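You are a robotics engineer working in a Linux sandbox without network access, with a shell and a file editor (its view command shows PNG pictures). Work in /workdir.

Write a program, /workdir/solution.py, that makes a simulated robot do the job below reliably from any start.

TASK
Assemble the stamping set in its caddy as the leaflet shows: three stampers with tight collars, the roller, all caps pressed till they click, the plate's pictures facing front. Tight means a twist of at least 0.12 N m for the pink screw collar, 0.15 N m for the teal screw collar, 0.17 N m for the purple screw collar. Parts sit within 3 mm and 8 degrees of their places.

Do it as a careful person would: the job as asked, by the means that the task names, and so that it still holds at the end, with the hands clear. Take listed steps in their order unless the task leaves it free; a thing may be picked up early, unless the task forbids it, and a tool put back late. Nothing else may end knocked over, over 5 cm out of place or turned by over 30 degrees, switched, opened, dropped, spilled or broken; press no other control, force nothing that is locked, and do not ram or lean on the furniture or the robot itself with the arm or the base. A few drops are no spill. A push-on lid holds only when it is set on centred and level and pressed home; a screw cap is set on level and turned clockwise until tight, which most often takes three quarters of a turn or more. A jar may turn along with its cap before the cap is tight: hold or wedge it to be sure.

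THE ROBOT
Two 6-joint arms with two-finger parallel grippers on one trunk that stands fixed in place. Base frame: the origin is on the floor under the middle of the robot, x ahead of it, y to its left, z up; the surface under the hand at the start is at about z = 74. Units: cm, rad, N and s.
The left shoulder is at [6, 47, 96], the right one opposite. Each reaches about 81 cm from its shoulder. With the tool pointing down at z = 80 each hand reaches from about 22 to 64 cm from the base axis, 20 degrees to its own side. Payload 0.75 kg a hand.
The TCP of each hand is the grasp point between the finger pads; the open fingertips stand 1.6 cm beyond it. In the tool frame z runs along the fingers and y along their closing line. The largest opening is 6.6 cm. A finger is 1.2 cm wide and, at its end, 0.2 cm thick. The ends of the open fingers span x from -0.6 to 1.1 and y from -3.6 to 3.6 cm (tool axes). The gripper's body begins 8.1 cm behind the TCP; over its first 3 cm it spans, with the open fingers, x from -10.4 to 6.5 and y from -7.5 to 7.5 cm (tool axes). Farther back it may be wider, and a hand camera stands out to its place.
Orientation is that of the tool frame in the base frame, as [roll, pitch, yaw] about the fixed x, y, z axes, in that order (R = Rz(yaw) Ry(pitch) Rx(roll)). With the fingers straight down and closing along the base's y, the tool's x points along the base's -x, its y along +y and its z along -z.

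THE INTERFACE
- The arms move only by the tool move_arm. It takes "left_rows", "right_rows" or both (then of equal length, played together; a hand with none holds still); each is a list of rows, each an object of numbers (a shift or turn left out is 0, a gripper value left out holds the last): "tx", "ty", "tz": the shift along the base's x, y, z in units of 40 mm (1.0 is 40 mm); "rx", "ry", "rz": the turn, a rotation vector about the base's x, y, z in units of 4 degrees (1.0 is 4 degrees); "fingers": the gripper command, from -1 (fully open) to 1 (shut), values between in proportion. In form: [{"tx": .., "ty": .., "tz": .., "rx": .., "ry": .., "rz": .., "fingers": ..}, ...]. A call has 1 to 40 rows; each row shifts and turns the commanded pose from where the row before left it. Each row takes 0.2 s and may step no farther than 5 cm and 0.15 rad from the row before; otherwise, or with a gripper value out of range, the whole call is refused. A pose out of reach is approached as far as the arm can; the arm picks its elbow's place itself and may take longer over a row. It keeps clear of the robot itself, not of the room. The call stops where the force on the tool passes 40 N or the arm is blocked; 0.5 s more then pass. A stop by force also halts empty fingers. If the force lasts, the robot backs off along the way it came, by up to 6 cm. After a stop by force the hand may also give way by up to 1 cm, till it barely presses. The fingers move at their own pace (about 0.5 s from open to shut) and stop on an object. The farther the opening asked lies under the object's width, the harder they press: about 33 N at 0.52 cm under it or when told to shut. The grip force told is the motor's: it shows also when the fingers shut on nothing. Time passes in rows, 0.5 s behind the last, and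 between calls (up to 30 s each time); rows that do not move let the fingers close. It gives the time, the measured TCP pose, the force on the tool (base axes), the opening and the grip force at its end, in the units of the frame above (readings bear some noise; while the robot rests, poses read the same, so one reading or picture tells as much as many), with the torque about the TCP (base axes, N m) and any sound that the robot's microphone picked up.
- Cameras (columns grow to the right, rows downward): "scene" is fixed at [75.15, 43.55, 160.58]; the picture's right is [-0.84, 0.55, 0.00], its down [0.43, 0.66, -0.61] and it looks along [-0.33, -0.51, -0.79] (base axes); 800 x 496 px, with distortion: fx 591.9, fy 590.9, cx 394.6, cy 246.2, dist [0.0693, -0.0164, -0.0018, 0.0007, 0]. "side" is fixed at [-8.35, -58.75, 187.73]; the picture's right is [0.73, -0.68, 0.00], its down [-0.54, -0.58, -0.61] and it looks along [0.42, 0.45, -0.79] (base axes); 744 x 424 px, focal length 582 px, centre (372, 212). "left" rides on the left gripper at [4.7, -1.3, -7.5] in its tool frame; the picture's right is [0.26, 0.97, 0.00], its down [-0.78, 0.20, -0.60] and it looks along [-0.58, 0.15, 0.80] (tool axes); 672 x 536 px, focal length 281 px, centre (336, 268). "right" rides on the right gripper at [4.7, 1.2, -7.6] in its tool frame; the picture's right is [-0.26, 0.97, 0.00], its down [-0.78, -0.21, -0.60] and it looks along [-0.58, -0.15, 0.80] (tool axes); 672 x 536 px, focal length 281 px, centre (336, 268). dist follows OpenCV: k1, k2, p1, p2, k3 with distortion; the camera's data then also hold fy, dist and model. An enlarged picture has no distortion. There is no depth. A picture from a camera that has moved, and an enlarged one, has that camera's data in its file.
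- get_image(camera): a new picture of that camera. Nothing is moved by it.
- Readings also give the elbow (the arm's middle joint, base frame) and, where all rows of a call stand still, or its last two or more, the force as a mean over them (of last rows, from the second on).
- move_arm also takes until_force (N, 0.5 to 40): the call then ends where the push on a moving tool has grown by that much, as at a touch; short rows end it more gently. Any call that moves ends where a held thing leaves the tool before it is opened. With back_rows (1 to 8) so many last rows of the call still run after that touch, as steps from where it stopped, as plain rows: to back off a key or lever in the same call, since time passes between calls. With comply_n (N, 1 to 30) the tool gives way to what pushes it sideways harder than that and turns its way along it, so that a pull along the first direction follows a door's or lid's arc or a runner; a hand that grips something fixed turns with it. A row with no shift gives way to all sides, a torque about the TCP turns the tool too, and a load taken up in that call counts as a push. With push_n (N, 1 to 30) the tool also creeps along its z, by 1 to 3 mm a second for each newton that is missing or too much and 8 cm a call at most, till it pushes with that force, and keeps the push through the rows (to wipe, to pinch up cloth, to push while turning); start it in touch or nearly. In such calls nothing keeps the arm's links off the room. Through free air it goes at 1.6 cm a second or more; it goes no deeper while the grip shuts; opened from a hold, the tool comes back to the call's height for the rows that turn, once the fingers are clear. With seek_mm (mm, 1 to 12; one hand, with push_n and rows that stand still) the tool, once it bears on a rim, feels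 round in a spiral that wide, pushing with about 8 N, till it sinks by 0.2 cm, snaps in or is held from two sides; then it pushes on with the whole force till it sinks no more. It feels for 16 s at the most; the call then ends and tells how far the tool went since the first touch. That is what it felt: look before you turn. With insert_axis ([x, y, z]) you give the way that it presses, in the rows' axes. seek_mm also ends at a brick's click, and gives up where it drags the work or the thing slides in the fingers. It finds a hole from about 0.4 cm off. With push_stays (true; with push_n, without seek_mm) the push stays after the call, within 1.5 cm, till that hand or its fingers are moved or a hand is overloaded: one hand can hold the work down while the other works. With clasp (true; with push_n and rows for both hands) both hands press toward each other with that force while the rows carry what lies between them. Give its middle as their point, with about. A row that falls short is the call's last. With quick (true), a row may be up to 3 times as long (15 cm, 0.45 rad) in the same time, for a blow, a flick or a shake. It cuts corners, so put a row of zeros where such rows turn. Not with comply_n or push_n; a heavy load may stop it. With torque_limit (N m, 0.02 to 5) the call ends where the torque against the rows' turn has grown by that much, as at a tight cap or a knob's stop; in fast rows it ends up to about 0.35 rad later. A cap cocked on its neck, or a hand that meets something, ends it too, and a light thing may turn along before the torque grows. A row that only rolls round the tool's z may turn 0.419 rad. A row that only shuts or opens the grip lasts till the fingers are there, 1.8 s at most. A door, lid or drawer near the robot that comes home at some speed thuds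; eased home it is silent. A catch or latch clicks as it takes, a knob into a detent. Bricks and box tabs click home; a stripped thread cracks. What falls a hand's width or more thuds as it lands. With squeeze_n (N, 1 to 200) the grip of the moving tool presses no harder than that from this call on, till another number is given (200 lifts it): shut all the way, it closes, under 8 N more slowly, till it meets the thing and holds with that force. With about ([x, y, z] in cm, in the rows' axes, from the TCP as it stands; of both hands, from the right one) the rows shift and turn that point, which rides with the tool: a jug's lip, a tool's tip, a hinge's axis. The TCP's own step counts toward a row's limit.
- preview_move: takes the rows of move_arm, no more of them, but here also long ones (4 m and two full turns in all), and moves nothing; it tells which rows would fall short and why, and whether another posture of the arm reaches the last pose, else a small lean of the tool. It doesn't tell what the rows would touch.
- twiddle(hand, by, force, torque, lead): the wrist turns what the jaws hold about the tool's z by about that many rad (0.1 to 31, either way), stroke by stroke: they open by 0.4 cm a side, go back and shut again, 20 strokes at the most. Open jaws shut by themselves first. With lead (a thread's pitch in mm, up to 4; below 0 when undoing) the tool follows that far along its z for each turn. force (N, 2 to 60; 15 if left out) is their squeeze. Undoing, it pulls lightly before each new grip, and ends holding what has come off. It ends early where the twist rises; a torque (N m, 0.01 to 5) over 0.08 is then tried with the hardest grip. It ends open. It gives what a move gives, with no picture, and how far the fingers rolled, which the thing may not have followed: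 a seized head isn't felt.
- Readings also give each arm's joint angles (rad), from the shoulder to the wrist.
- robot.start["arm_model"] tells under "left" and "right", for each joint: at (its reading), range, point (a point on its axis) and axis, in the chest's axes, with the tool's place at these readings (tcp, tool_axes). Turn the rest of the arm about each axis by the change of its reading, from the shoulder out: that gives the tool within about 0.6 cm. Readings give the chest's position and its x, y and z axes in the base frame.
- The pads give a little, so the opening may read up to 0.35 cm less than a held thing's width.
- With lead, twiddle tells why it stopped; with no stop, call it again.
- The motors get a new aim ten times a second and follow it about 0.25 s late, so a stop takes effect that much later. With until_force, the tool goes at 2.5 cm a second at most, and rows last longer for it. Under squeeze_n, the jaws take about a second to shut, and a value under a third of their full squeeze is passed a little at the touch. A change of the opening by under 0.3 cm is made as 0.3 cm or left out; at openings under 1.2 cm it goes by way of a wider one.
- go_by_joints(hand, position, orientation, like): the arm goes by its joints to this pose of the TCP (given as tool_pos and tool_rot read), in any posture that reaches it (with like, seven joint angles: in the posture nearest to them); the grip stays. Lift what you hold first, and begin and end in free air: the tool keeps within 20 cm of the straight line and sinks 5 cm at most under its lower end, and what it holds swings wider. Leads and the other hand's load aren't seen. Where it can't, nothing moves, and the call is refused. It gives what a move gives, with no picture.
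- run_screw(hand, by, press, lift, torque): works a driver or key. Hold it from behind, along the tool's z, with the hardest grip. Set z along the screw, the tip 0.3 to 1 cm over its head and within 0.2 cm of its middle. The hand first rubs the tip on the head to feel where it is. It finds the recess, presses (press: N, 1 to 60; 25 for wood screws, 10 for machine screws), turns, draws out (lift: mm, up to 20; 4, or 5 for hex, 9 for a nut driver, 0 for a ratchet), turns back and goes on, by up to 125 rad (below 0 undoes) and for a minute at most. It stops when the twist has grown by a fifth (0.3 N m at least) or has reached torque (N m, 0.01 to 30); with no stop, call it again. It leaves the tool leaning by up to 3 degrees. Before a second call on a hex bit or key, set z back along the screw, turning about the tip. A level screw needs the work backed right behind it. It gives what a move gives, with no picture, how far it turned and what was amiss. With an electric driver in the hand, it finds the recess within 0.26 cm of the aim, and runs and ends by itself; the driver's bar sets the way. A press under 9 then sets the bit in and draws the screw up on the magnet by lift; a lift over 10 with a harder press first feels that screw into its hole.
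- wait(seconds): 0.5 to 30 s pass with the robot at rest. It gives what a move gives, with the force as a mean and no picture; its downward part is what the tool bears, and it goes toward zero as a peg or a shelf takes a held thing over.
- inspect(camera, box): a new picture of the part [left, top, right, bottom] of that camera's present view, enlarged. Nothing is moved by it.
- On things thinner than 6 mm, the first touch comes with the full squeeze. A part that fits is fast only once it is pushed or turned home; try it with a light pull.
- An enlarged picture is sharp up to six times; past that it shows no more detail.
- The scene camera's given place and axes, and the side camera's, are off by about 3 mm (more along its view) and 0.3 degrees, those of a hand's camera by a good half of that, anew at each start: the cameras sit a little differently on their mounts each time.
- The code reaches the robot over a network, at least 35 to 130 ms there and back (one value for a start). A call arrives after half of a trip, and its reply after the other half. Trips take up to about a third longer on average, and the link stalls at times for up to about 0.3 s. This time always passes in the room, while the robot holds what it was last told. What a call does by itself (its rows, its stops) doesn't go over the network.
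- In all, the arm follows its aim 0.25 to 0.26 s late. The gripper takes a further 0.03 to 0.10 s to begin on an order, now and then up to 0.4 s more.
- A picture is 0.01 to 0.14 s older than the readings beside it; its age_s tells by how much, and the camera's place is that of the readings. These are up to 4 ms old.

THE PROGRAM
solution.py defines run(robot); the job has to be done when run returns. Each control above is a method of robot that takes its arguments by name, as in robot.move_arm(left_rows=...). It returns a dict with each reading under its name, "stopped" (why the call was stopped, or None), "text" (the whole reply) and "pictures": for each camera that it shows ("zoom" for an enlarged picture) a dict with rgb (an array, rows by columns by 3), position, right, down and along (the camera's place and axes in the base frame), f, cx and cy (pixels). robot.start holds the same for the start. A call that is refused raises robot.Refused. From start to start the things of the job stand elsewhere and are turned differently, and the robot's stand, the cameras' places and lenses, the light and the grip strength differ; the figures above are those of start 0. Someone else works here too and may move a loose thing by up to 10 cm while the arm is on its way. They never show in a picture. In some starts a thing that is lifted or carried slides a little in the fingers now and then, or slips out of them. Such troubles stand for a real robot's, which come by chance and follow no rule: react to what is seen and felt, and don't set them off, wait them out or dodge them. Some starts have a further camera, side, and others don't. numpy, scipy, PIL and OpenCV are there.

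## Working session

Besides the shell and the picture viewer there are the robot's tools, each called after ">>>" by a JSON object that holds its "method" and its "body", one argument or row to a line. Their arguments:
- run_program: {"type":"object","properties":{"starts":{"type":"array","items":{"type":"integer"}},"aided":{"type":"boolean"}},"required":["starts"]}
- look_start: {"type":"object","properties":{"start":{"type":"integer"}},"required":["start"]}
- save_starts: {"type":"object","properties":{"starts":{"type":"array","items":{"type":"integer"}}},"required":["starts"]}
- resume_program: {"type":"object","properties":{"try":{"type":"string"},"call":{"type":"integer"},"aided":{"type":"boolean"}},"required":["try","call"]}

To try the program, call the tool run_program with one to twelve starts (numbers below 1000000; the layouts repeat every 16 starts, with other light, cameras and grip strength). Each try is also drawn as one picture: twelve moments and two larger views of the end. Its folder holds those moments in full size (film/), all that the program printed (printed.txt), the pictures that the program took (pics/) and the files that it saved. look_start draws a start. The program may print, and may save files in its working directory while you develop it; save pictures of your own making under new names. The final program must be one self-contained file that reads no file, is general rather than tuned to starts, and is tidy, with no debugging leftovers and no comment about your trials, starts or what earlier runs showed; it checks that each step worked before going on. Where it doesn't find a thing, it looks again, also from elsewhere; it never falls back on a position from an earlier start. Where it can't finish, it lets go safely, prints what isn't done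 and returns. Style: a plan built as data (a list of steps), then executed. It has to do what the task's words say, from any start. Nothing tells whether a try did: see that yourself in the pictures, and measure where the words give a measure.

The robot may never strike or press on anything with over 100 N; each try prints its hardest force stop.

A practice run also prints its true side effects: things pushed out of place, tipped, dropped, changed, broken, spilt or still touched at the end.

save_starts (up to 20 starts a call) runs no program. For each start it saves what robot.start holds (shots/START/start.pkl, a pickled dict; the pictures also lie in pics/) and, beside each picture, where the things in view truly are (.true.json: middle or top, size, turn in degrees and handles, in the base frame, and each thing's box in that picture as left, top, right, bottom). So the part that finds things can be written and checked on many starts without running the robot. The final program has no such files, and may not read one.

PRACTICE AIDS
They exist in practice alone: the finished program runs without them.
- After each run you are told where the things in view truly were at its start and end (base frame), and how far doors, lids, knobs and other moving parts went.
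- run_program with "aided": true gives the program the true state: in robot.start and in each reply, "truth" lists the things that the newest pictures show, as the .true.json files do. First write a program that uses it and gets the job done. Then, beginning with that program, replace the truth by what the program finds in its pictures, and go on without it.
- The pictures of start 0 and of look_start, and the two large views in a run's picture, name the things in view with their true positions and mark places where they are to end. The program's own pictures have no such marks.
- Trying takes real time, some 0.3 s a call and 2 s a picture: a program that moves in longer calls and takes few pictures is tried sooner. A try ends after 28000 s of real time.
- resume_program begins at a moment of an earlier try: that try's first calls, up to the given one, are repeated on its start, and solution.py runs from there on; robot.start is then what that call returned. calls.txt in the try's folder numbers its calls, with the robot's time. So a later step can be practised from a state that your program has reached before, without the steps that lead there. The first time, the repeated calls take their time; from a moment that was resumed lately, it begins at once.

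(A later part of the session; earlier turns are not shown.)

```bash
cd /workdir; cat src/55_planner.py src/45_scene.py
```

```text
# ---------------------------------------------------------------- choosing grasps

SPINS, LEANS = rad(np.arange(0, 360, 15)), rad(np.arange(-150, 151, 7.5))
MOST_TILT, MOST_SKEW, FINGER_ROOM, REGRASP_COST = rad(62), rad(12), 1.7, 7.0
JOINT_COMFORT = np.array([0.2, 0.2, 0.3, 0.8, 0.3, 0.4])


def opening_for(grip):
    return min(grip.width + FINGER_ROOM + 8 * abs(grip.skew), FULL_OPENING)


def lookout(tool, rise):
    """A pose this much higher than the tool's, from which its camera still sees what lay between the fingers."""
    return shift(rise * (1 + 0.5 * tool[..., 2, 2:3]) * Z) @ tool @ shift(-0.5 * rise * Z)


def squeeze_cost(room, least, ample, weight):
    return np.where(room < least, np.inf, weight * ramp(room, ample, least) ** 2)


def station_cost(scene, hand, tools, opening, rise, stack, carried=None, strained=False):
    """How bad it is to bring the tool straight down, from this high, to each of these poses.

    The parts of the stack are the ones worked on; the fingers may come close to them.
    Strained, the arm goes right up to its joints' limits and the camera's housing may graze the caddy.
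    """
    tilts = np.arccos(np.clip(-tools[:, 2, 2], -1, 1))
    costs = np.where(tilts > MOST_TILT, np.inf, 0.6 * (tilts / MOST_TILT) ** 2 + 4 * np.abs(tools[:, 2, 1]))
    outline, worst = gripper_points(opening), np.zeros(len(tools))
    give = 0.7 * strained * (outline[:, 0] > 6)
    for station in (tools, shift(0.4 * rise * Z) @ tools, shift(rise * Z) @ tools, lookout(tools, rise + 2)):
        alive = np.flatnonzero(np.isfinite(costs + worst))
        q = hand.model.solve(station[alive])
        cost = squeeze_cost((np.minimum(q - JOINT_LOW, JOINT_HIGH - q) + 0.032 * strained) / JOINT_COMFORT, 0, 1, 2.5).sum(1)
        reached = np.isfinite(cost)
        points = apply(station[alive[reached]], outline)
        cost[reached] += squeeze_cost((scene.over_ground(points, stack) + give).min(1), 0.1, 0.45 + 0.7 * strained, 3)
        cost[reached] += squeeze_cost(scene.to_obstacles(points, [carried, *stack], 1.6).min(1), 0.25, 1.6, 5)
        worst[alive] = np.maximum(worst[alive], cost)
    return costs + worst


def grasps_on(shape):
    """Tool poses in a part's frame, by grip, spin and lean, and what speaks against each."""
    poses, costs = [], []
    for grip in shape.grips:
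        tools = shift(grip.height * Z + grip.aside * Y) @ tool_frame(SPINS[:, None], LEANS) @ shift(-PAD - grip.short * Z)
        fits = shape_distance(shape, np.eye(4), apply(tools, finger_points(grip.width + 0.2))).min(-1) > 0
        if shape.kind == 'plate':
            fits &= np.abs(tools[..., 0, 1]) > 0.99
        poses.append(tools)
        costs.append(np.where(fits, grip.cost, np.inf))
    return np.array(poses), np.array(costs)


@dataclass(eq=False)
class Place:
    """Where a part may be put: its pose, how deep it sinks in there, on what, and the cost still to come."""
    pose: np.ndarray
    entry: float = 0.0
    stack: tuple = ()
    value: float = 0.0
    is_seat: bool = False


@dataclass
class Grasp:
    hand: Hand
    tool: np.ndarray
    grip: Grip
    rise: float


class Route:
    """Chooses the hand and the grasp that take a part to its seat, by way of rests on the board if need be."""

    def __init__(self, scene, hands, part, seats):
        self.scene, self.hands, self.part, self.places = scene, hands, part, list(seats)
        self.grasps, self.dislikes = grasps_on(part.shape)
        self.onward = np.min([self.fold(self.table(seat)) + seat.value for seat in seats], 0)

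    def rise(self, place, grip):
        """How far the hand has to come up to clear the part, or for the part to come clear."""
        top = apply(place.pose, self.part.shape.points)[:, 2].max()
        return max(top - apply(place.pose, grip.height * Z[None])[0, 2] + 1.6, place.entry + 0.6)

    def cost(self, hand, place, tools, grip):
        there = Part(self.part.name, self.part.shape, place.pose)

        def station(poses):
            return station_cost(self.scene, hand, poses, opening_for(grip), self.rise(place, grip),
                                (there, *place.stack), self.part)

        costs = station(tools)
        if place.is_seat:
            sight = unit(tools[:, :3, :3] @ (hand.model.mount[:3, 3] - PAD))
            costs += np.minimum(((np.arcsin(sight[:, 2]) - rad(38)) / rad(25)) ** 2, 2.5)
            costs += ramp(tools[:, 2, 0], 0, 0.5) + 1.5 * ramp(tools[:, 2, 2], -0.75, -0.45)
            if self.part.shape.kind == 'collar':
                for angle, most in ((-45, 3), (-80, 1)):
                    costs += np.minimum(station(place.pose @ turn(Z, rad(angle)) @ inv(place.pose) @ tools), most)
        return costs

    def table(self, place):
        """The cost of every hand and grasp for the part in this place."""
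        costs = np.full((len(self.hands), *self.dislikes.shape), np.inf)
        for (h, hand), (g, grip) in itertools.product(enumerate(self.hands), enumerate(self.part.shape.grips)):
            usable = np.isfinite(self.dislikes[g])
            costs[h, g][usable] = self.cost(hand, place, place.pose @ self.grasps[g][usable], grip)
        return costs

    def fold(self, costs):
        """The costs if the part may be put down with any spin that leaves it the same."""
        period = max(1, round(self.part.shape.symmetry / SPINS[1]))
        return np.tile(costs.reshape(*costs.shape[:2], -1, period, len(LEANS)).min(2), (len(SPINS) // period, 1))

    def free_spots(self):
        """A few spots on the board with the most room round them."""
        grid = np.array(list(itertools.product(np.arange(-17, 7, 1.5), np.arange(-28, 29, 2.0), [BOARD_TOP])))
        spots = apply(self.scene.board, grid)
        room = np.min([self.scene.to_obstacles(spots + Z, [self.part], 7.0), -self.scene.inset(CADDY_BOX, spots),
                       self.scene.inset(BOARD_BOX, spots) + 1], 0)
        chosen = []
        for index in np.argsort(-room):
            if room[index] > self.part.shape.radius + 1 and all(norm(spots[index] - spot) > 9 for spot in chosen):
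                chosen.append(spots[index])
        return chosen[:5]

    def add_rests(self, tilts):
        """Brings rests on the board into play, each valued by the cheapest way on from there."""
        shape, rests = self.part.shape, []
        for spot, tilt in itertools.product(self.free_spots(), tilts):
            for yaw in rad(np.arange(0, 360, 30)) if tilt else [0.0]:
                pose = shape.resting(spot, rad(tilt), yaw)
                points = apply(pose, shape.points)
                if min(self.scene.to_obstacles(points, [self.part]).min(), -self.scene.inset(CADDY_BOX, points).max(),
                       self.scene.inset(BOARD_BOX, points).min() + 0.5) > 0.8:
                    rests.append(Place(pose))
        tables = [self.table(rest) for rest in rests]
        for _ in range(3):
            for rest, table in zip(rests, tables):
                rest.value = (table + self.dislikes + self.onward).min() + REGRASP_COST * (1 if rest.pose[2, 2] > 0.9 else 1.3)
                self.onward = np.minimum(self.onward, self.fold(table) + rest.value)
        self.places += [rest for rest in rests if np.isfinite(rest.value)]

    def choose_grasp(self):
        """The best grasp for the part as it lies; a hand that is at work likes to stay as it is."""
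        place, shape = self.origin(), self.part.shape
        taking = self.table(place) + self.dislikes
        for h, hand in enumerate(self.hands):
            if not hand.parked and norm(hand.pose[:3, 3] - self.part.middle) < 15:
                turned = norm(twist_to(hand.pose, place.pose @ self.grasps)[..., 3:], axis=-1)
                taking[h] += np.minimum(2 * turned, 1.0) - 1.0
        if (taking + self.onward).min() > REGRASP_COST + 3 and all(place.is_seat for place in self.places):
            self.add_rests([tilt for tilt in shape.rests[:2] if tilt == 0 or place.pose[2, 2] < 0.7])
        totals = taking + self.onward
        if not np.isfinite(totals.min()):
            return self.strained_grasp(place)
        h, g, s, k = np.unravel_index(totals.argmin(), totals.shape)
        return Grasp(self.hands[h], place.pose @ self.grasps[g, s, k], shape.grips[g], self.rise(place, shape.grips[g]))

    def strained_grasp(self, place):
        """A grasp at the very limit of reach. It may come askew to the part, good enough to fetch it nearer."""
        shape, options = self.part.shape, []
        frames = tool_frame(*np.meshgrid(rad(np.arange(0, 360, 5)), rad(np.arange(-60, 61, 2)), rad(np.arange(-40, 41, 8))))
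        skews = np.arcsin(np.clip(frames[..., :3, 1] @ place.pose[:3, 2], -1, 1))
        frames, skews = frames[np.abs(skews) < rad(45)], skews[np.abs(skews) < rad(45)]
        there = Part(self.part.name, shape, place.pose)
        for hand, grip in itertools.product(self.hands, shape.grips if shape.kind != 'plate' else []):
            heights = grip.height + (shape.height / 2 - grip.height) * np.abs(skews) / rad(100)
            tools = shift(apply(place.pose, heights[:, None] * Z) + 0.3 * Z) @ frames @ shift(-PAD - 0.2 * Z)
            costs = station_cost(self.scene, hand, tools, FULL_OPENING, self.rise(place, grip), (there, *place.stack), self.part, True)
            costs += (skews / MOST_SKEW) ** 2
            best = costs.argmin()
            askew = replace(grip, height=heights[best], skew=skews[best])
            options.append((costs[best], Grasp(hand, tools[best], askew, self.rise(place, grip))))
        cost, grasp = min(options, key=lambda option: option[0], default=(np.inf, None))
        if not np.isfinite(cost):
            raise Trouble(f'no grasp takes the {self.part.name} to its place')
        return grasp

    def origin(self):
        """The part's present place; it may stand in a holder or sit askew in its seat."""
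        seat = self.places[0]
        if self.part.shape.alike(seat.pose, self.part.pose):
            return Place(self.part.pose, seat.entry, seat.stack, value=100.0)
        return Place(self.part.pose, 2.0 if self.scene.to_holders(self.part.pose[:3, 3]) < 0.5 else 0.0, value=100.0)

    def choose_place(self, hand, grip, places):
        """The best of these places for the part as it is held, and the pose that it is to have there."""
        shape, best = self.part.shape, (np.inf, None, None)
        for place in sorted(places, key=lambda place: place.value):
            if place.value < best[0]:
                keyed = shape.symmetry and (place.entry or shape.kind == 'plate')
                spins = turn(Z, np.arange(0, 2 * np.pi - 0.01, shape.symmetry if keyed else rad(7.5)))
                costs = self.cost(hand, place, place.pose @ spins @ inv(hand.hold), grip) + place.value
                if costs.min() < best[0]:
                    best = (costs.min(), place, place.pose @ spins[costs.argmin()])
        return best[1:]


def work_poses(scene, hand, spot, point, opening, stack):
    """Tool poses, by tilt and azimuth, that put a point of the tool on a spot, and their costs."""
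    azimuths = heading(spot - hand.model.shoulder) + rad(np.arange(-90, 91, 7.5))
    tools = shift(spot) @ tool_frame(azimuths, rad(np.arange(10, 41, 6))[:, None]) @ shift(-point)
    costs = station_cost(scene, hand, tools.reshape(-1, 4, 4), opening, 2.5, stack)
    return tools, costs.reshape(tools.shape[:2])


def choose_stroke(scene, hands, spot, opening, stack):
    """The hand, its first pose and the angle for clockwise strokes about the vertical through a spot."""
    options = []
    for hand in hands:
        tools, costs = work_poses(scene, hand, spot, PAD, opening, stack)
        for steps in (4, 6, 8, 10, 12, 14):
            worst = np.lib.stride_tricks.sliding_window_view(costs, steps + 1, axis=1).max(-1)
            tilt, last = np.unravel_index(worst.argmin(), worst.shape)
            options.append((worst.min() + 30 / steps, hand, tools[tilt, last + steps], steps * rad(7.5)))
    cost, *choice = min(options, key=lambda option: option[0])
    if not np.isfinite(cost):
        raise Trouble('no hand has room to turn the collar')
    return choice


def choose_press(scene, hands, spot, stack, point=FINGERTIP, facing=0.0):
    """The hand and its pose for pressing a spot with the shut fingers; facing weighs the wish to come from the front."""
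    options = []
    for hand in hands:
        tools, costs = work_poses(scene, hand, spot + 0.6 * Z, point, 0.0, stack)
        costs += facing * heading(tools[..., :3, 2]) ** 2
        options.append((costs.min(), hand, shift(-0.6 * Z) @ tools[np.unravel_index(costs.argmin(), costs.shape)]))
    cost, *choice = min(options, key=lambda option: option[0])
    if not np.isfinite(cost):
        raise Trouble('no hand has room to press')
    return choice


# ---------------------------------------------------------------- the scene

# Fixtures in the caddy's frame: middle and half sizes.
BOARD_TOP = -CADDY_HEIGHT
CADDY_BOX = (np.array([0, 0, BOARD_TOP / 2]), np.r_[CADDY_HALF, CADDY_HEIGHT / 2])
BOARD_BOX = (np.r_[BOARD_MIDDLE, BOARD_TOP - BOARD_HEIGHT / 2], np.r_[BOARD_HALF, BOARD_HEIGHT / 2])
PLATE_HOLDER = (np.array([-16.1, -9.5, BOARD_TOP + 0.7]), np.array([1.2, 4.0, 0.7]))
HANDLE_BLOCK = (np.array([5.5, -27.5, BOARD_TOP + 1.0]), np.array([1.8, 1.8, 1.0]))
ROBOT_BENCH = (shift([0, 0, 60]), np.array([20.5, 100, 23.5]))
BOX_CORNERS = np.array(list(itertools.product((-1, 1), repeat=3)))


def outside_distance(excess):
    return norm(np.maximum(excess, 0), axis=-1) + np.minimum(excess.max(-1), 0)


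def box_distance(pose, half, points):
    return outside_distance(np.abs((points - pose[:3, 3]) @ pose[:3, :3]) - half)


def shape_distance(shape, pose, points):
    if shape.kind == 'plate':
        return box_distance(pose @ shift(shape.middle), np.abs(shape.points - shape.middle).max(0), points)
    local = (points - pose[:3, 3]) @ pose[:3, :3]
    out, up = norm(local[..., :2], axis=-1), local[..., 2]
    return np.min([outside_distance(np.stack([out - radius, np.maximum(low - up, up - high)], -1))
                   for low, high, radius in shape.spans], 0)


@dataclass(eq=False)
class Part:
    """A part, where it was last seen (None if lost) and how surely, and whether it is in its place.

    Its berths are the poses, off the ground or in a holder, in which it may be expected.
    One that has tumbled is as likely to lie any way up.
    """
    name: str
    shape: Shape
    pose: np.ndarray = None
    score: float = 0.0
    placed: bool = False
    tumbled: bool = False
    berths: list = field(default_factory=list)

    @property
    def middle(self):
        return self.shape.middle_at(self.pose)

    def expect_at(self, pose):
        self.berths = [berth for berth in self.berths if not self.shape.alike(berth, pose)] + [pose]


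class Scene:
    """The caddy, the board (in the frame that the caddy had at first), the leaflet and the parts."""

    def __init__(self, caddy):
        self.caddy, self.board, self.leaflet = caddy, caddy, None
        self.parts = {name: Part(name, shape) for name, shape in SHAPES.items()}
        self.parts['plate'].berths.append(caddy @ shift(np.r_[PLATE_HOLDER[0][:2], BOARD_TOP]))

    def fixture(self, box):
        return (self.caddy if box is CADDY_BOX else self.board) @ shift(box[0]), box[1]

    def slide_caddy(self, pose):
        """Takes note that the caddy has slid, with what stands in it."""
        moved = make_pose(np.r_[pose[:2, 3], self.caddy[2, 3]], set_upright(pose))
        for part in self.standing():
            if part.placed:
                part.pose = moved @ inv(self.caddy) @ part.pose
        self.caddy = moved

    def standing(self, but=()):
        return [part for part in self.parts.values() if part.pose is not None and part not in but]

    def inset(self, box, point):
        """How far a point lies inside a fixture, seen from above."""
        pose, half = self.fixture(box)
        return (half - np.abs((point - pose[:3, 3]) @ pose[:3, :3]))[..., :2].min(-1)

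    def ground(self, point):
        """The spot under a point on the caddy, the board or the table."""
        drop = (0.0 if self.inset(CADDY_BOX, point) > 0 else CADDY_HEIGHT if self.inset(BOARD_BOX, point) > 0
                else CADDY_HEIGHT + BOARD_HEIGHT)
        return np.r_[point[:2], self.caddy[2, 3] - drop]

    def to_holders(self, point):
        return min(box_distance(*self.fixture(box), point) for box in (PLATE_HOLDER, HANDLE_BLOCK))

    def leaflet_box(self):
        leaning = self.leaflet @ turn(Y, LEAFLET_LEAN) @ shift([0.5, 0, 15])
        return leaning, np.array([0.6, LEAFLET_HALF + 0.5, 15])

    def over_ground(self, points, stack=()):
        """Distances to the table, the board, the caddy and the parts of this stack."""
        distances = [points[..., 2] - self.caddy[2, 3] + CADDY_HEIGHT + BOARD_HEIGHT]
        distances += [box_distance(*self.fixture(box), points) for box in (CADDY_BOX, BOARD_BOX)]
        return np.min(distances + [shape_distance(part.shape, part.pose, points) for part in stack], 0)

    def to_obstacles(self, points, but=(), far=3.0):
        """Distances, up to far, to everything that stands on the ground."""
        distances = np.full(points.shape[:-1], far)
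        boxes = [self.fixture(PLATE_HOLDER), self.fixture(HANDLE_BLOCK), ROBOT_BENCH]
        for box in boxes + ([] if self.leaflet is None else [self.leaflet_box()]):
            distances = np.minimum(distances, box_distance(*box, points))
        for part in self.standing(but):
            near = ((points - part.middle) ** 2).sum(-1) < (part.shape.extent + far) ** 2
            distances[near] = np.minimum(distances[near], shape_distance(part.shape, part.pose, points[near]))
        return distances

    def cover(self, view, parts, margin, mask):
        for part in parts:
            for piece in part.shape.pieces:
                view.hide(apply(part.pose, piece), margin * view.scale(part.middle) + 1, mask)

    def cover_box(self, view, box, margin, mask, value=0):
        pose, half = box
        view.hide(apply(pose, BOX_CORNERS * (half + margin)), 0, mask, value)

    def mark_zones(self, view):
        """Numbers the things that lie behind the parts in a view."""
        if self.leaflet is not None:
            self.cover_box(view, self.leaflet_box(), 0, view.zones, LEAFLET_ZONE)
        for zone, box in enumerate((BOARD_BOX, PLATE_HOLDER, HANDLE_BLOCK, CADDY_BOX), BOARD_ZONE):
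            self.cover_box(view, self.fixture(box), 0, view.zones, zone)
```

```bash
cd /workdir; cat src/46_find.py; cat build.py
```

```text
# ---------------------------------------------------------------- finding parts

SURE_SCORE, FAIR_SCORE, LEAST_SCORE = 0.75, 0.58, 0.42


@dataclass
class Sighting:
    """A fitted pose, how well it explains the picture in all, and the share of its edges that showed."""
    pose: np.ndarray
    score: float
    support: float = 0.0


def fill(mask, view, points, value):
    corners = cv2.convexHull(np.clip(view.project(points), -1e3, 1e4).astype(np.float32))
    return cv2.fillConvexPoly(mask, np.round(corners * 16).astype(np.int32), value, cv2.LINE_8, 4)


def silhouette(view, shape, pose):
    """The pixels in which a part shows its colour."""
    mask = np.zeros_like(view.clear)
    for piece in shape.pieces:
        fill(mask, view, apply(pose, piece), 1)
    if shape.bore:
        ends = [fill(np.zeros_like(mask), view, apply(pose, ring(shape.bore, height)), 1) for height in (0.3, shape.height)]
        mask &= 1 - (ends[0] & ends[1])
    if shape.kind == 'plate' and apply(inv(pose), view.eye[None])[0, 0] < -0.1:
        face = (shape.points[shape.points[:, 0] < 0] - shape.middle) * [1, 0.97, 0.97] + shape.middle
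        fill(mask, view, apply(pose, face), 0)
    return mask


def template(view, shape, pose):
    """Weights that give the mean inside a part's silhouette less the mean just round it.

    Of a clear jelly that stands upright, the flange's top and the dome show best and count most.
    """
    inside = silhouette(view, shape, pose)
    width = 2 * int(0.45 * view.fineness) + 1
    around = cv2.dilate(inside, cv2.getStructuringElement(cv2.MORPH_ELLIPSE, (width, width))) - inside
    if shape.kind == 'jelly' and pose[2, 2] > 0.9:
        for (height, radius, _), weight in zip(shape.rims, (3, 1, 3)):
            fill(inside, view, apply(pose, ring(radius, height)), weight)
    return (inside / max(inside.sum(), 1) - around / max(around.sum(), 1)).astype(np.float32)


def overlap(view, shape, pose, unlike):
    """How well a part's colour fills its silhouette and, where unlike things lie behind, ends there: 1 at best."""
    weights, evidence = template(view, shape, pose) * view.clear, view.evidence(shape.colour)
    inside, around = np.maximum(weights, 0), np.maximum(-weights, 0) * unlike
    return (inside * evidence).sum() / max(inside.sum(), 0.4) - (around * evidence).sum() / max(around.sum(), 0.4)


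def slide_to_match(view, shape, pose, reach):
    """Slides a part level, by up to reach, to where its silhouette matches best."""
    weights = template(view, shape, pose)
    left, top, width, height = cv2.boundingRect((weights != 0).astype(np.uint8))
    if not width:
        return Sighting(pose, -1.0)
    steps = int(reach * view.fineness)
    evidence = np.where(view.clear, view.evidence(shape.colour), np.float32(0.35))
    evidence = np.pad(evidence, steps)[top:top + height + 2 * steps, left:left + width + 2 * steps]
    scores = cv2.matchTemplate(evidence, weights[top:top + height, left:left + width], cv2.TM_CCORR)
    _, score, _, best = cv2.minMaxLoc(scores)
    middle = shape.middle_at(pose)
    return Sighting(shift(view.on_level(view.project(middle) + np.array(best) - steps, middle[2]) - middle) @ pose, score)


def fit_plate(view, shape, pose, freedom, pivot):
    """Fits the plate by its blue face and rim as a whole, since it is too thin to show two edges."""
    def placed(amounts):
        return nudge(shift(pivot), freedom @ amounts) @ shift(-pivot) @ pose

    def blurred(image, width):
        return cv2.GaussianBlur(image * near, (0, 0), max(width * view.fineness, 0.7))

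    def likeness(amounts, seen, width):
        drawn = blurred(silhouette(view, shape, placed(amounts)), width)
        return (drawn * seen).sum() ** 2 / ((drawn ** 2).sum() * (seen ** 2).sum() + 1.0)

    near = np.zeros_like(view.clear)
    view.hide(apply(pose, shape.points), 2.0 * view.fineness, near, 1)
    near = (near * view.clear).astype(np.float32)
    random, best, spread = np.random.default_rng(0), np.zeros(freedom.shape[1]), np.eye(freedom.shape[1])
    for width in (0.3, 0.25, 0.2, 0.15, 0.1, 0.08, 0.06, 0.06):
        seen = blurred(view.evidence(shape.colour), width)
        trials = np.r_[best[None], best + random.standard_normal((60, len(best))) @ spread.T]
        scores = np.array([likeness(amounts, seen, width) - 0.004 * amounts @ amounts for amounts in trials])
        elite = trials[np.argsort(-scores)[:10]]
        best, spread = elite[0], np.linalg.cholesky(np.cov(elite.T) + 0.004 * np.eye(len(best)))
    return Sighting(placed(best), scores.max(), scores.max())


class Finder:
    """Measures the parts' poses in views of the scene."""

    def __init__(self, scene):
        self.scene = scene

    def window(self, view, part, point, half, fineness):
        """A crop about a point in which the known things in front of it are blanked."""
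        crop = view.crop(point, half, fineness)
        self.scene.mark_zones(crop)
        in_front = [other for other in self.scene.standing([part])
                    if norm(other.middle - view.eye) < norm(point - view.eye) and norm((other.middle - point)[:2]) > 1.5]
        self.scene.cover(crop, in_front, 0.1, crop.clear)
        return crop

    def close_window(self, view, part, pose):
        shape = part.shape
        return self.window(view, part, shape.middle_at(pose), shape.extent + 2.5, 24)

    def unlike(self, crop, part):
        """The pixels in which no other known thing has the part's colour."""
        mask, colour = np.ones_like(crop.clear), part.shape.colour
        self.scene.cover(crop, [other for other in self.scene.standing([part]) if other.shape.colour == colour], 0.1, mask)
        if part.shape.kind == 'barrel':
            crop.hide(apply(self.scene.caddy, np.r_[SOCKETS[colour], 0] + ring(SOCKET_SIZES[colour] * 1.15, 0, 6, np.pi / 6)), 1, mask)
        return mask

    def edges_in_scene(self, part, unlike):
        """The edge model of a part, less what is hidden and with due regard to things of its colour."""
        caddy, others, outline = self.scene.caddy, self.scene.standing([part]), part_edges(part.shape)

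        def model(view, pose):
            edges = outline(view, pose)
            shown = (edges.points[:, 2] > caddy[2, 3] + 0.15) | (self.scene.inset(CADDY_BOX, edges.points) < 0)
            rays = edges.points[:, None] + unit(view.eye - edges.points)[:, None] * np.arange(0.15, 8, 0.3)[:, None]
            for other in others:
                if norm((other.middle - part.shape.middle_at(pose))[:2]) < 2:
                    shown &= shape_distance(other.shape, other.pose, rays).min(1) > 0.04
            beside = view.sample(unlike, view.project(edges.points) + 3 * edges.normals)
            style = np.where(beside, edges.style, CREASE)
            return Edges(edges.points[shown], edges.normals[shown], style[shown], edges.colour)
        return model

    def showing_plate(self, shape, pose):
        """The plate less what is sunk in a slot."""
        foot = pose[:3, 3]
        tops = [self.scene.fixture(box)[0][2, 3] + box[1][2] for box in (PLATE_HOLDER, CADDY_BOX)
                if self.scene.inset(box, foot) > 0 and pose[2, 2] > 0.9]
        sunk = np.clip(max(tops, default=foot[2]) - foot[2], 0, 2)
        return replace(shape, pieces=[np.maximum(shape.points, [-np.inf, -np.inf, sunk])])

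    def refine(self, crop, part, pose, freedom, reach, pivot=None):
        """Fits a part that may be off the pose by reach cm, and scores the fit."""
        shape = part.shape
        pivot = shape.middle_at(pose) if pivot is None else pivot
        if shape.kind == 'plate':
            return fit_plate(crop, self.showing_plate(shape, pose), pose, freedom, pivot)
        finest = max(2.0, 0.08 * crop.fineness)
        reaches = [r for r in reach * crop.fineness * 0.65 ** np.arange(6) if r > finest] + [finest] * 2
        unlike = self.unlike(crop, part)
        fit = fit_edges([crop], self.edges_in_scene(part, unlike), pose, freedom, reaches, pivot)
        support = fit.support * min(1.0, fit.count / 25)
        return Sighting(fit.pose, 0.5 * support + 0.5 * overlap(crop, shape, fit.pose, unlike), support)

    def rest_freedom(self, part, pose):
        """How far a resting part may be off a pose; more where it may lean on the board's edge."""
        middle = part.shape.middle_at(pose)
        leaning = min(abs(self.scene.inset(box, middle)) for box in (BOARD_BOX, CADDY_BOX)) < part.shape.radius + 1
        lying = abs(pose[2, 2]) < 0.7
        tilt = 0.12 if leaning else 0.04 if lying else 0.015
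        return np.diag([0.5, 0.5, 0.35 if leaning else 0.12, tilt, tilt, 0.25])

    def rests(self, shape, point):
        """The ways in which a part may rest at a point, in groups that look alike."""
        spot = self.scene.ground(point)
        groups = []
        for tilt in rad(shape.rests):
            period = shape.symmetry if abs(np.cos(tilt)) > 0.9 else 2 * np.pi
            groups.append([shape.resting(spot, tilt, yaw) for yaw in np.arange(0, max(period - 0.01, 0.01), rad(15))])
        if abs(self.scene.inset(BOARD_BOX, spot)) < shape.radius + 0.5:
            inward = np.diff(self.scene.inset(BOARD_BOX, spot + 0.01 * np.array([[-X, X], [-Y, Y], [Z, Z]])))[:, 0]
            foot = np.r_[spot[:2], self.scene.caddy[2, 3] + BOARD_TOP - BOARD_HEIGHT / 2]
            over_edge = shift(foot) @ turn(unit(np.cross(inward, Z)), BOARD_HEIGHT / (1.6 * shape.radius)) @ shift(-spot)
            groups.append([over_edge @ pose for pose in groups[0]])
        return groups

    def fit_standing(self, view, part, pose, play=1.0):
        """Fits a part that should stand in this pose in a slot or on a stack, with the play that it has there."""
        foot = np.r_[pose[:2, 3], min(pose[2, 3] + 0.7, self.scene.caddy[2, 3] - 1.2)]
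        freedom = np.diag([0.05, 0.05, 0.04, 0.02, 0.02, 0.03 * (part.shape.kind == 'barrel')]) * play
        if part.shape.kind == 'plate':
            freedom = np.diag([0.15, 0.15, 0.1, 0.012, 0.06, 0.012]) * play ** 0.5
        return self.refine(self.close_window(view, part, pose), part, pose, freedom, 0.3 * play ** 0.5, foot)

    def fit_berthed(self, view, part, berth):
        """Fits a part in a berth, where it may also sit askew."""
        straight = self.fit_standing(view, part, berth)
        if straight.score > SURE_SCORE and part.shape.kind != 'plate':
            return straight
        freedom = np.diag([0.4, 0.4, 0.4, 0.15, 0.15, 0.2 * bool(part.shape.symmetry)])
        askew = self.refine(self.close_window(view, part, berth), part, shift(0.3 * Z) @ berth, freedom, 1.0)
        askew.score -= 0.08
        return max(straight, askew, key=lambda s: s.score)

    def fit_resting(self, view, part, pose, reach):
        """Fits a loose part near a pose; one that is not upright has to fit the better."""
        for berth in part.berths:
            if part.shape.alike(berth, pose):
                return self.fit_berthed(view, part, berth)
        crop = self.close_window(view, part, pose)
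        pose = slide_to_match(crop, part.shape, pose, reach).pose
        sighting = self.refine(crop, part, pose, self.rest_freedom(part, pose), 0.45)
        if not part.tumbled:
            sighting.score -= 0.0 if pose[2, 2] > 0.9 else 0.03 if pose[2, 2] > -0.9 else 0.08
        if self.scene.to_holders(part.shape.middle_at(sighting.pose)) < 0.4:
            sighting.score = 0.0
        return sighting

    def identify(self, view, part, point, reach, thorough=False):
        """The best sighting of a loose part within reach of a point."""
        shape = part.shape
        coarse = self.window(view, part, point, shape.extent + reach + 2.5, 9)
        starts = []
        for group in self.rests(shape, point):
            matches = sorted((slide_to_match(coarse, shape, pose, reach) for pose in group), key=lambda s: -s.score)
            starts += matches[:1] + [s for s in matches if s.pose[:3, 2] @ matches[0].pose[:3, 2] < -0.5][:1]
            starts += matches[1:4] if thorough and len(group) == 4 else []
        least = max(0.2, max(start.score for start in starts) - (0.3 if thorough else 0.15))
        sightings = [Sighting(None, 0.0)] + [self.fit_berthed(view, part, berth) for berth in part.berths
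                                             if thorough and norm(shape.middle_at(berth) - point) < reach + 1]
        for start in starts:
            if start.score > least:
                middle = shape.middle_at(start.pose)
                pose = shift(self.settle(view, middle, self.scene.ground(point)[2]) - middle) @ start.pose
                sightings.append(self.fit_resting(view, part, pose, 0.6))
        return max(sightings, key=lambda s: s.score)

    def settle(self, view, middle, assumed):
        """Moves a point along its ray, if the ground under it is not at the assumed height."""
        for drop in (CADDY_HEIGHT, CADDY_HEIGHT + BOARD_HEIGHT, 0.0):
            height = self.scene.caddy[2, 3] - drop
            moved = view.on_level(view.project(middle), middle[2] + height - assumed)
            if abs(self.scene.ground(moved)[2] - height) < 0.01:
                return moved
        return middle

    def seeds(self, view, colour):
        """Spots on and about the board where something of this colour may be."""
        scene, fineness = self.scene, 5
        free = view.clear.copy()
        scene.cover(view, scene.standing(), 0.3, free)
        if colour == 'pale':
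            for box in (PLATE_HOLDER, HANDLE_BLOCK):
                scene.cover_box(view, scene.fixture(box), 0.2, free)
        for colour_in_socket, socket in SOCKETS.items():
            view.hide(apply(scene.caddy, np.r_[socket, 0] + ring(1.2 * SOCKET_SIZES[colour_in_socket], 0)), 1, free)
        if scene.leaflet is not None:
            scene.cover_box(view, scene.leaflet_box(), -0.3, free)
        x, y = np.meshgrid(np.arange(-28, 26, 1 / fineness), np.arange(-47, 47, 1 / fineness), indexing='ij')
        spots = apply(scene.board, np.dstack([x, y, np.full_like(x, BOARD_TOP + 1.2)]))
        pixels = view.project(spots)
        rgb = cv2.GaussianBlur(view.rgb, (0, 0), max(0.3, 0.4 * view.scale(scene.caddy[:3, 3]) / fineness))
        inside = (pixels.clip(0, np.array(rgb.shape[1::-1]) - 1.0))
        usable = view.sample(free, pixels) * (view.local(spots)[..., 2] > 2) * (spots[..., 0] > ROBOT_BENCH[1][0])
        chart = Image(view.sample(rgb, inside), fineness)
        scene.mark_zones(view)
        chart.clear, chart.zones = usable.astype(np.uint8), view.zones[tuple(np.moveaxis(inside.astype(int), 2, 0)[::-1])]
        evidence = chart.evidence(colour) * usable
        blobs = cv2.GaussianBlur(evidence, (0, 0), 0.8 * fineness) - cv2.GaussianBlur(evidence, (0, 0), 3 * fineness)
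        peaks = (blobs == cv2.dilate(blobs, np.ones((5 * fineness, 5 * fineness)))) & (blobs > (0.05 if colour == 'blue' else 0.14))
        return spots[peaks][np.argsort(-blobs[peaks])][:8]

    @staticmethod
    def best_views(views, shape, pose):
        """The three views, at most, that show a place best."""
        points, middle = apply(pose, shape.points[::5]), shape.middle_at(pose)
        merits = [view.sample(view.clear, view.project(points)).mean() ** 6 * min(view.scale(middle), 25) for view in views]
        return [views[index] for index in np.argsort(merits)[::-1][:3] if merits[index] >= min(5, max(merits))]

    def confirm(self, views, part, pose):
        """A sighting as the views that show its place best judge it together."""
        sightings = [self.fit_resting(view, part, pose, 0.8) for view in self.best_views(views, part.shape, pose)]
        sightings.sort(key=lambda s: -s.score)
        return Sighting(sightings[0].pose, np.average([s.score for s in sightings], weights=(3, 2, 1)[:len(sightings)]))

    def judge(self, views, part):
        """How well a part that has been put in its place shows there."""
        return max(self.fit_standing(view, part, part.pose, 2.0).score for view in self.best_views(views, part.shape, part.pose))

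    def search(self, view_groups, parts):
        """Looks for lost parts; later groups of views are searched only for what is still in doubt."""
        views = [view for group in view_groups for view in group]
        for colour in (*HUES, 'blue', 'pale'):
            options = {part: [] for part in parts if part.shape.colour == colour}
            for group in view_groups:
                options = {part: known for part, known in options.items() if part.pose is None or part.score < SURE_SCORE}
                for part in options:
                    part.pose = None
                seeds = [(view, seed) for view in group if options for seed in self.seeds(view, colour)]
                for part, known in options.items():
                    found = [self.identify(view, part, seed, 1.5 + 0.35 * part.shape.height) for view, seed in seeds]
                    found += [Sighting(berth, 1.0) for berth in part.berths]
                    for sighting in sorted(found, key=lambda s: -s.score)[:6]:
                        if sighting.score > LEAST_SCORE and not any(part.shape.alike(sighting.pose, s.pose) for s in known):
                            known.append(self.confirm(views, part, sighting.pose))
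                self.share_out(options)

    def share_out(self, options):
        """Gives each part one of its sightings at most, no two in one place, for the highest total score."""
        def clash(first, second):
            return any(shape_distance(a, pose_a, b.middle_at(pose_b)) < 0.8
                       for (a, pose_a), (b, pose_b) in ((first, second), (second, first)))

        def total(choice):
            chosen = [(part.shape, sighting.pose) for part, sighting in zip(options, choice) if sighting]
            if any(clash(*pair) for pair in itertools.combinations(chosen, 2)):
                return -1.0
            return sum(sighting.score - LEAST_SCORE for sighting in choice if sighting)

        taken = [(part.shape, part.pose) for part in self.scene.standing(options) if not part.placed]
        shortlists = []
        for part, known in options.items():
            free = [s for s in known if not any(clash((part.shape, s.pose), other) for other in taken
                                                if other[0].colour == part.shape.colour)]
            shortlists.append([None] + sorted(free, key=lambda s: -s.score)[:4])
        for part, sighting in zip(options, max(itertools.product(*shortlists), key=total)):
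            if sighting:
                part.pose, part.score = sighting.pose, sighting.score


import glob,sys
parts=[open(f).read() for f in sorted(glob.glob('/workdir/src/[0-9]*.py'))]
body=''.join(parts).rstrip()+'\n'
open('/workdir/dev/lib.py','w').write(body)
if len(sys.argv)>1:
    extra='' if sys.argv[1]=='final' else '\n\nCFG=dict(%s)\n'%(sys.argv[2] if len(sys.argv)>2 else '')+open(f'/workdir/dev/{sys.argv[1]}.py').read()
    open('/workdir/solution.py','w').write(body+extra)
```

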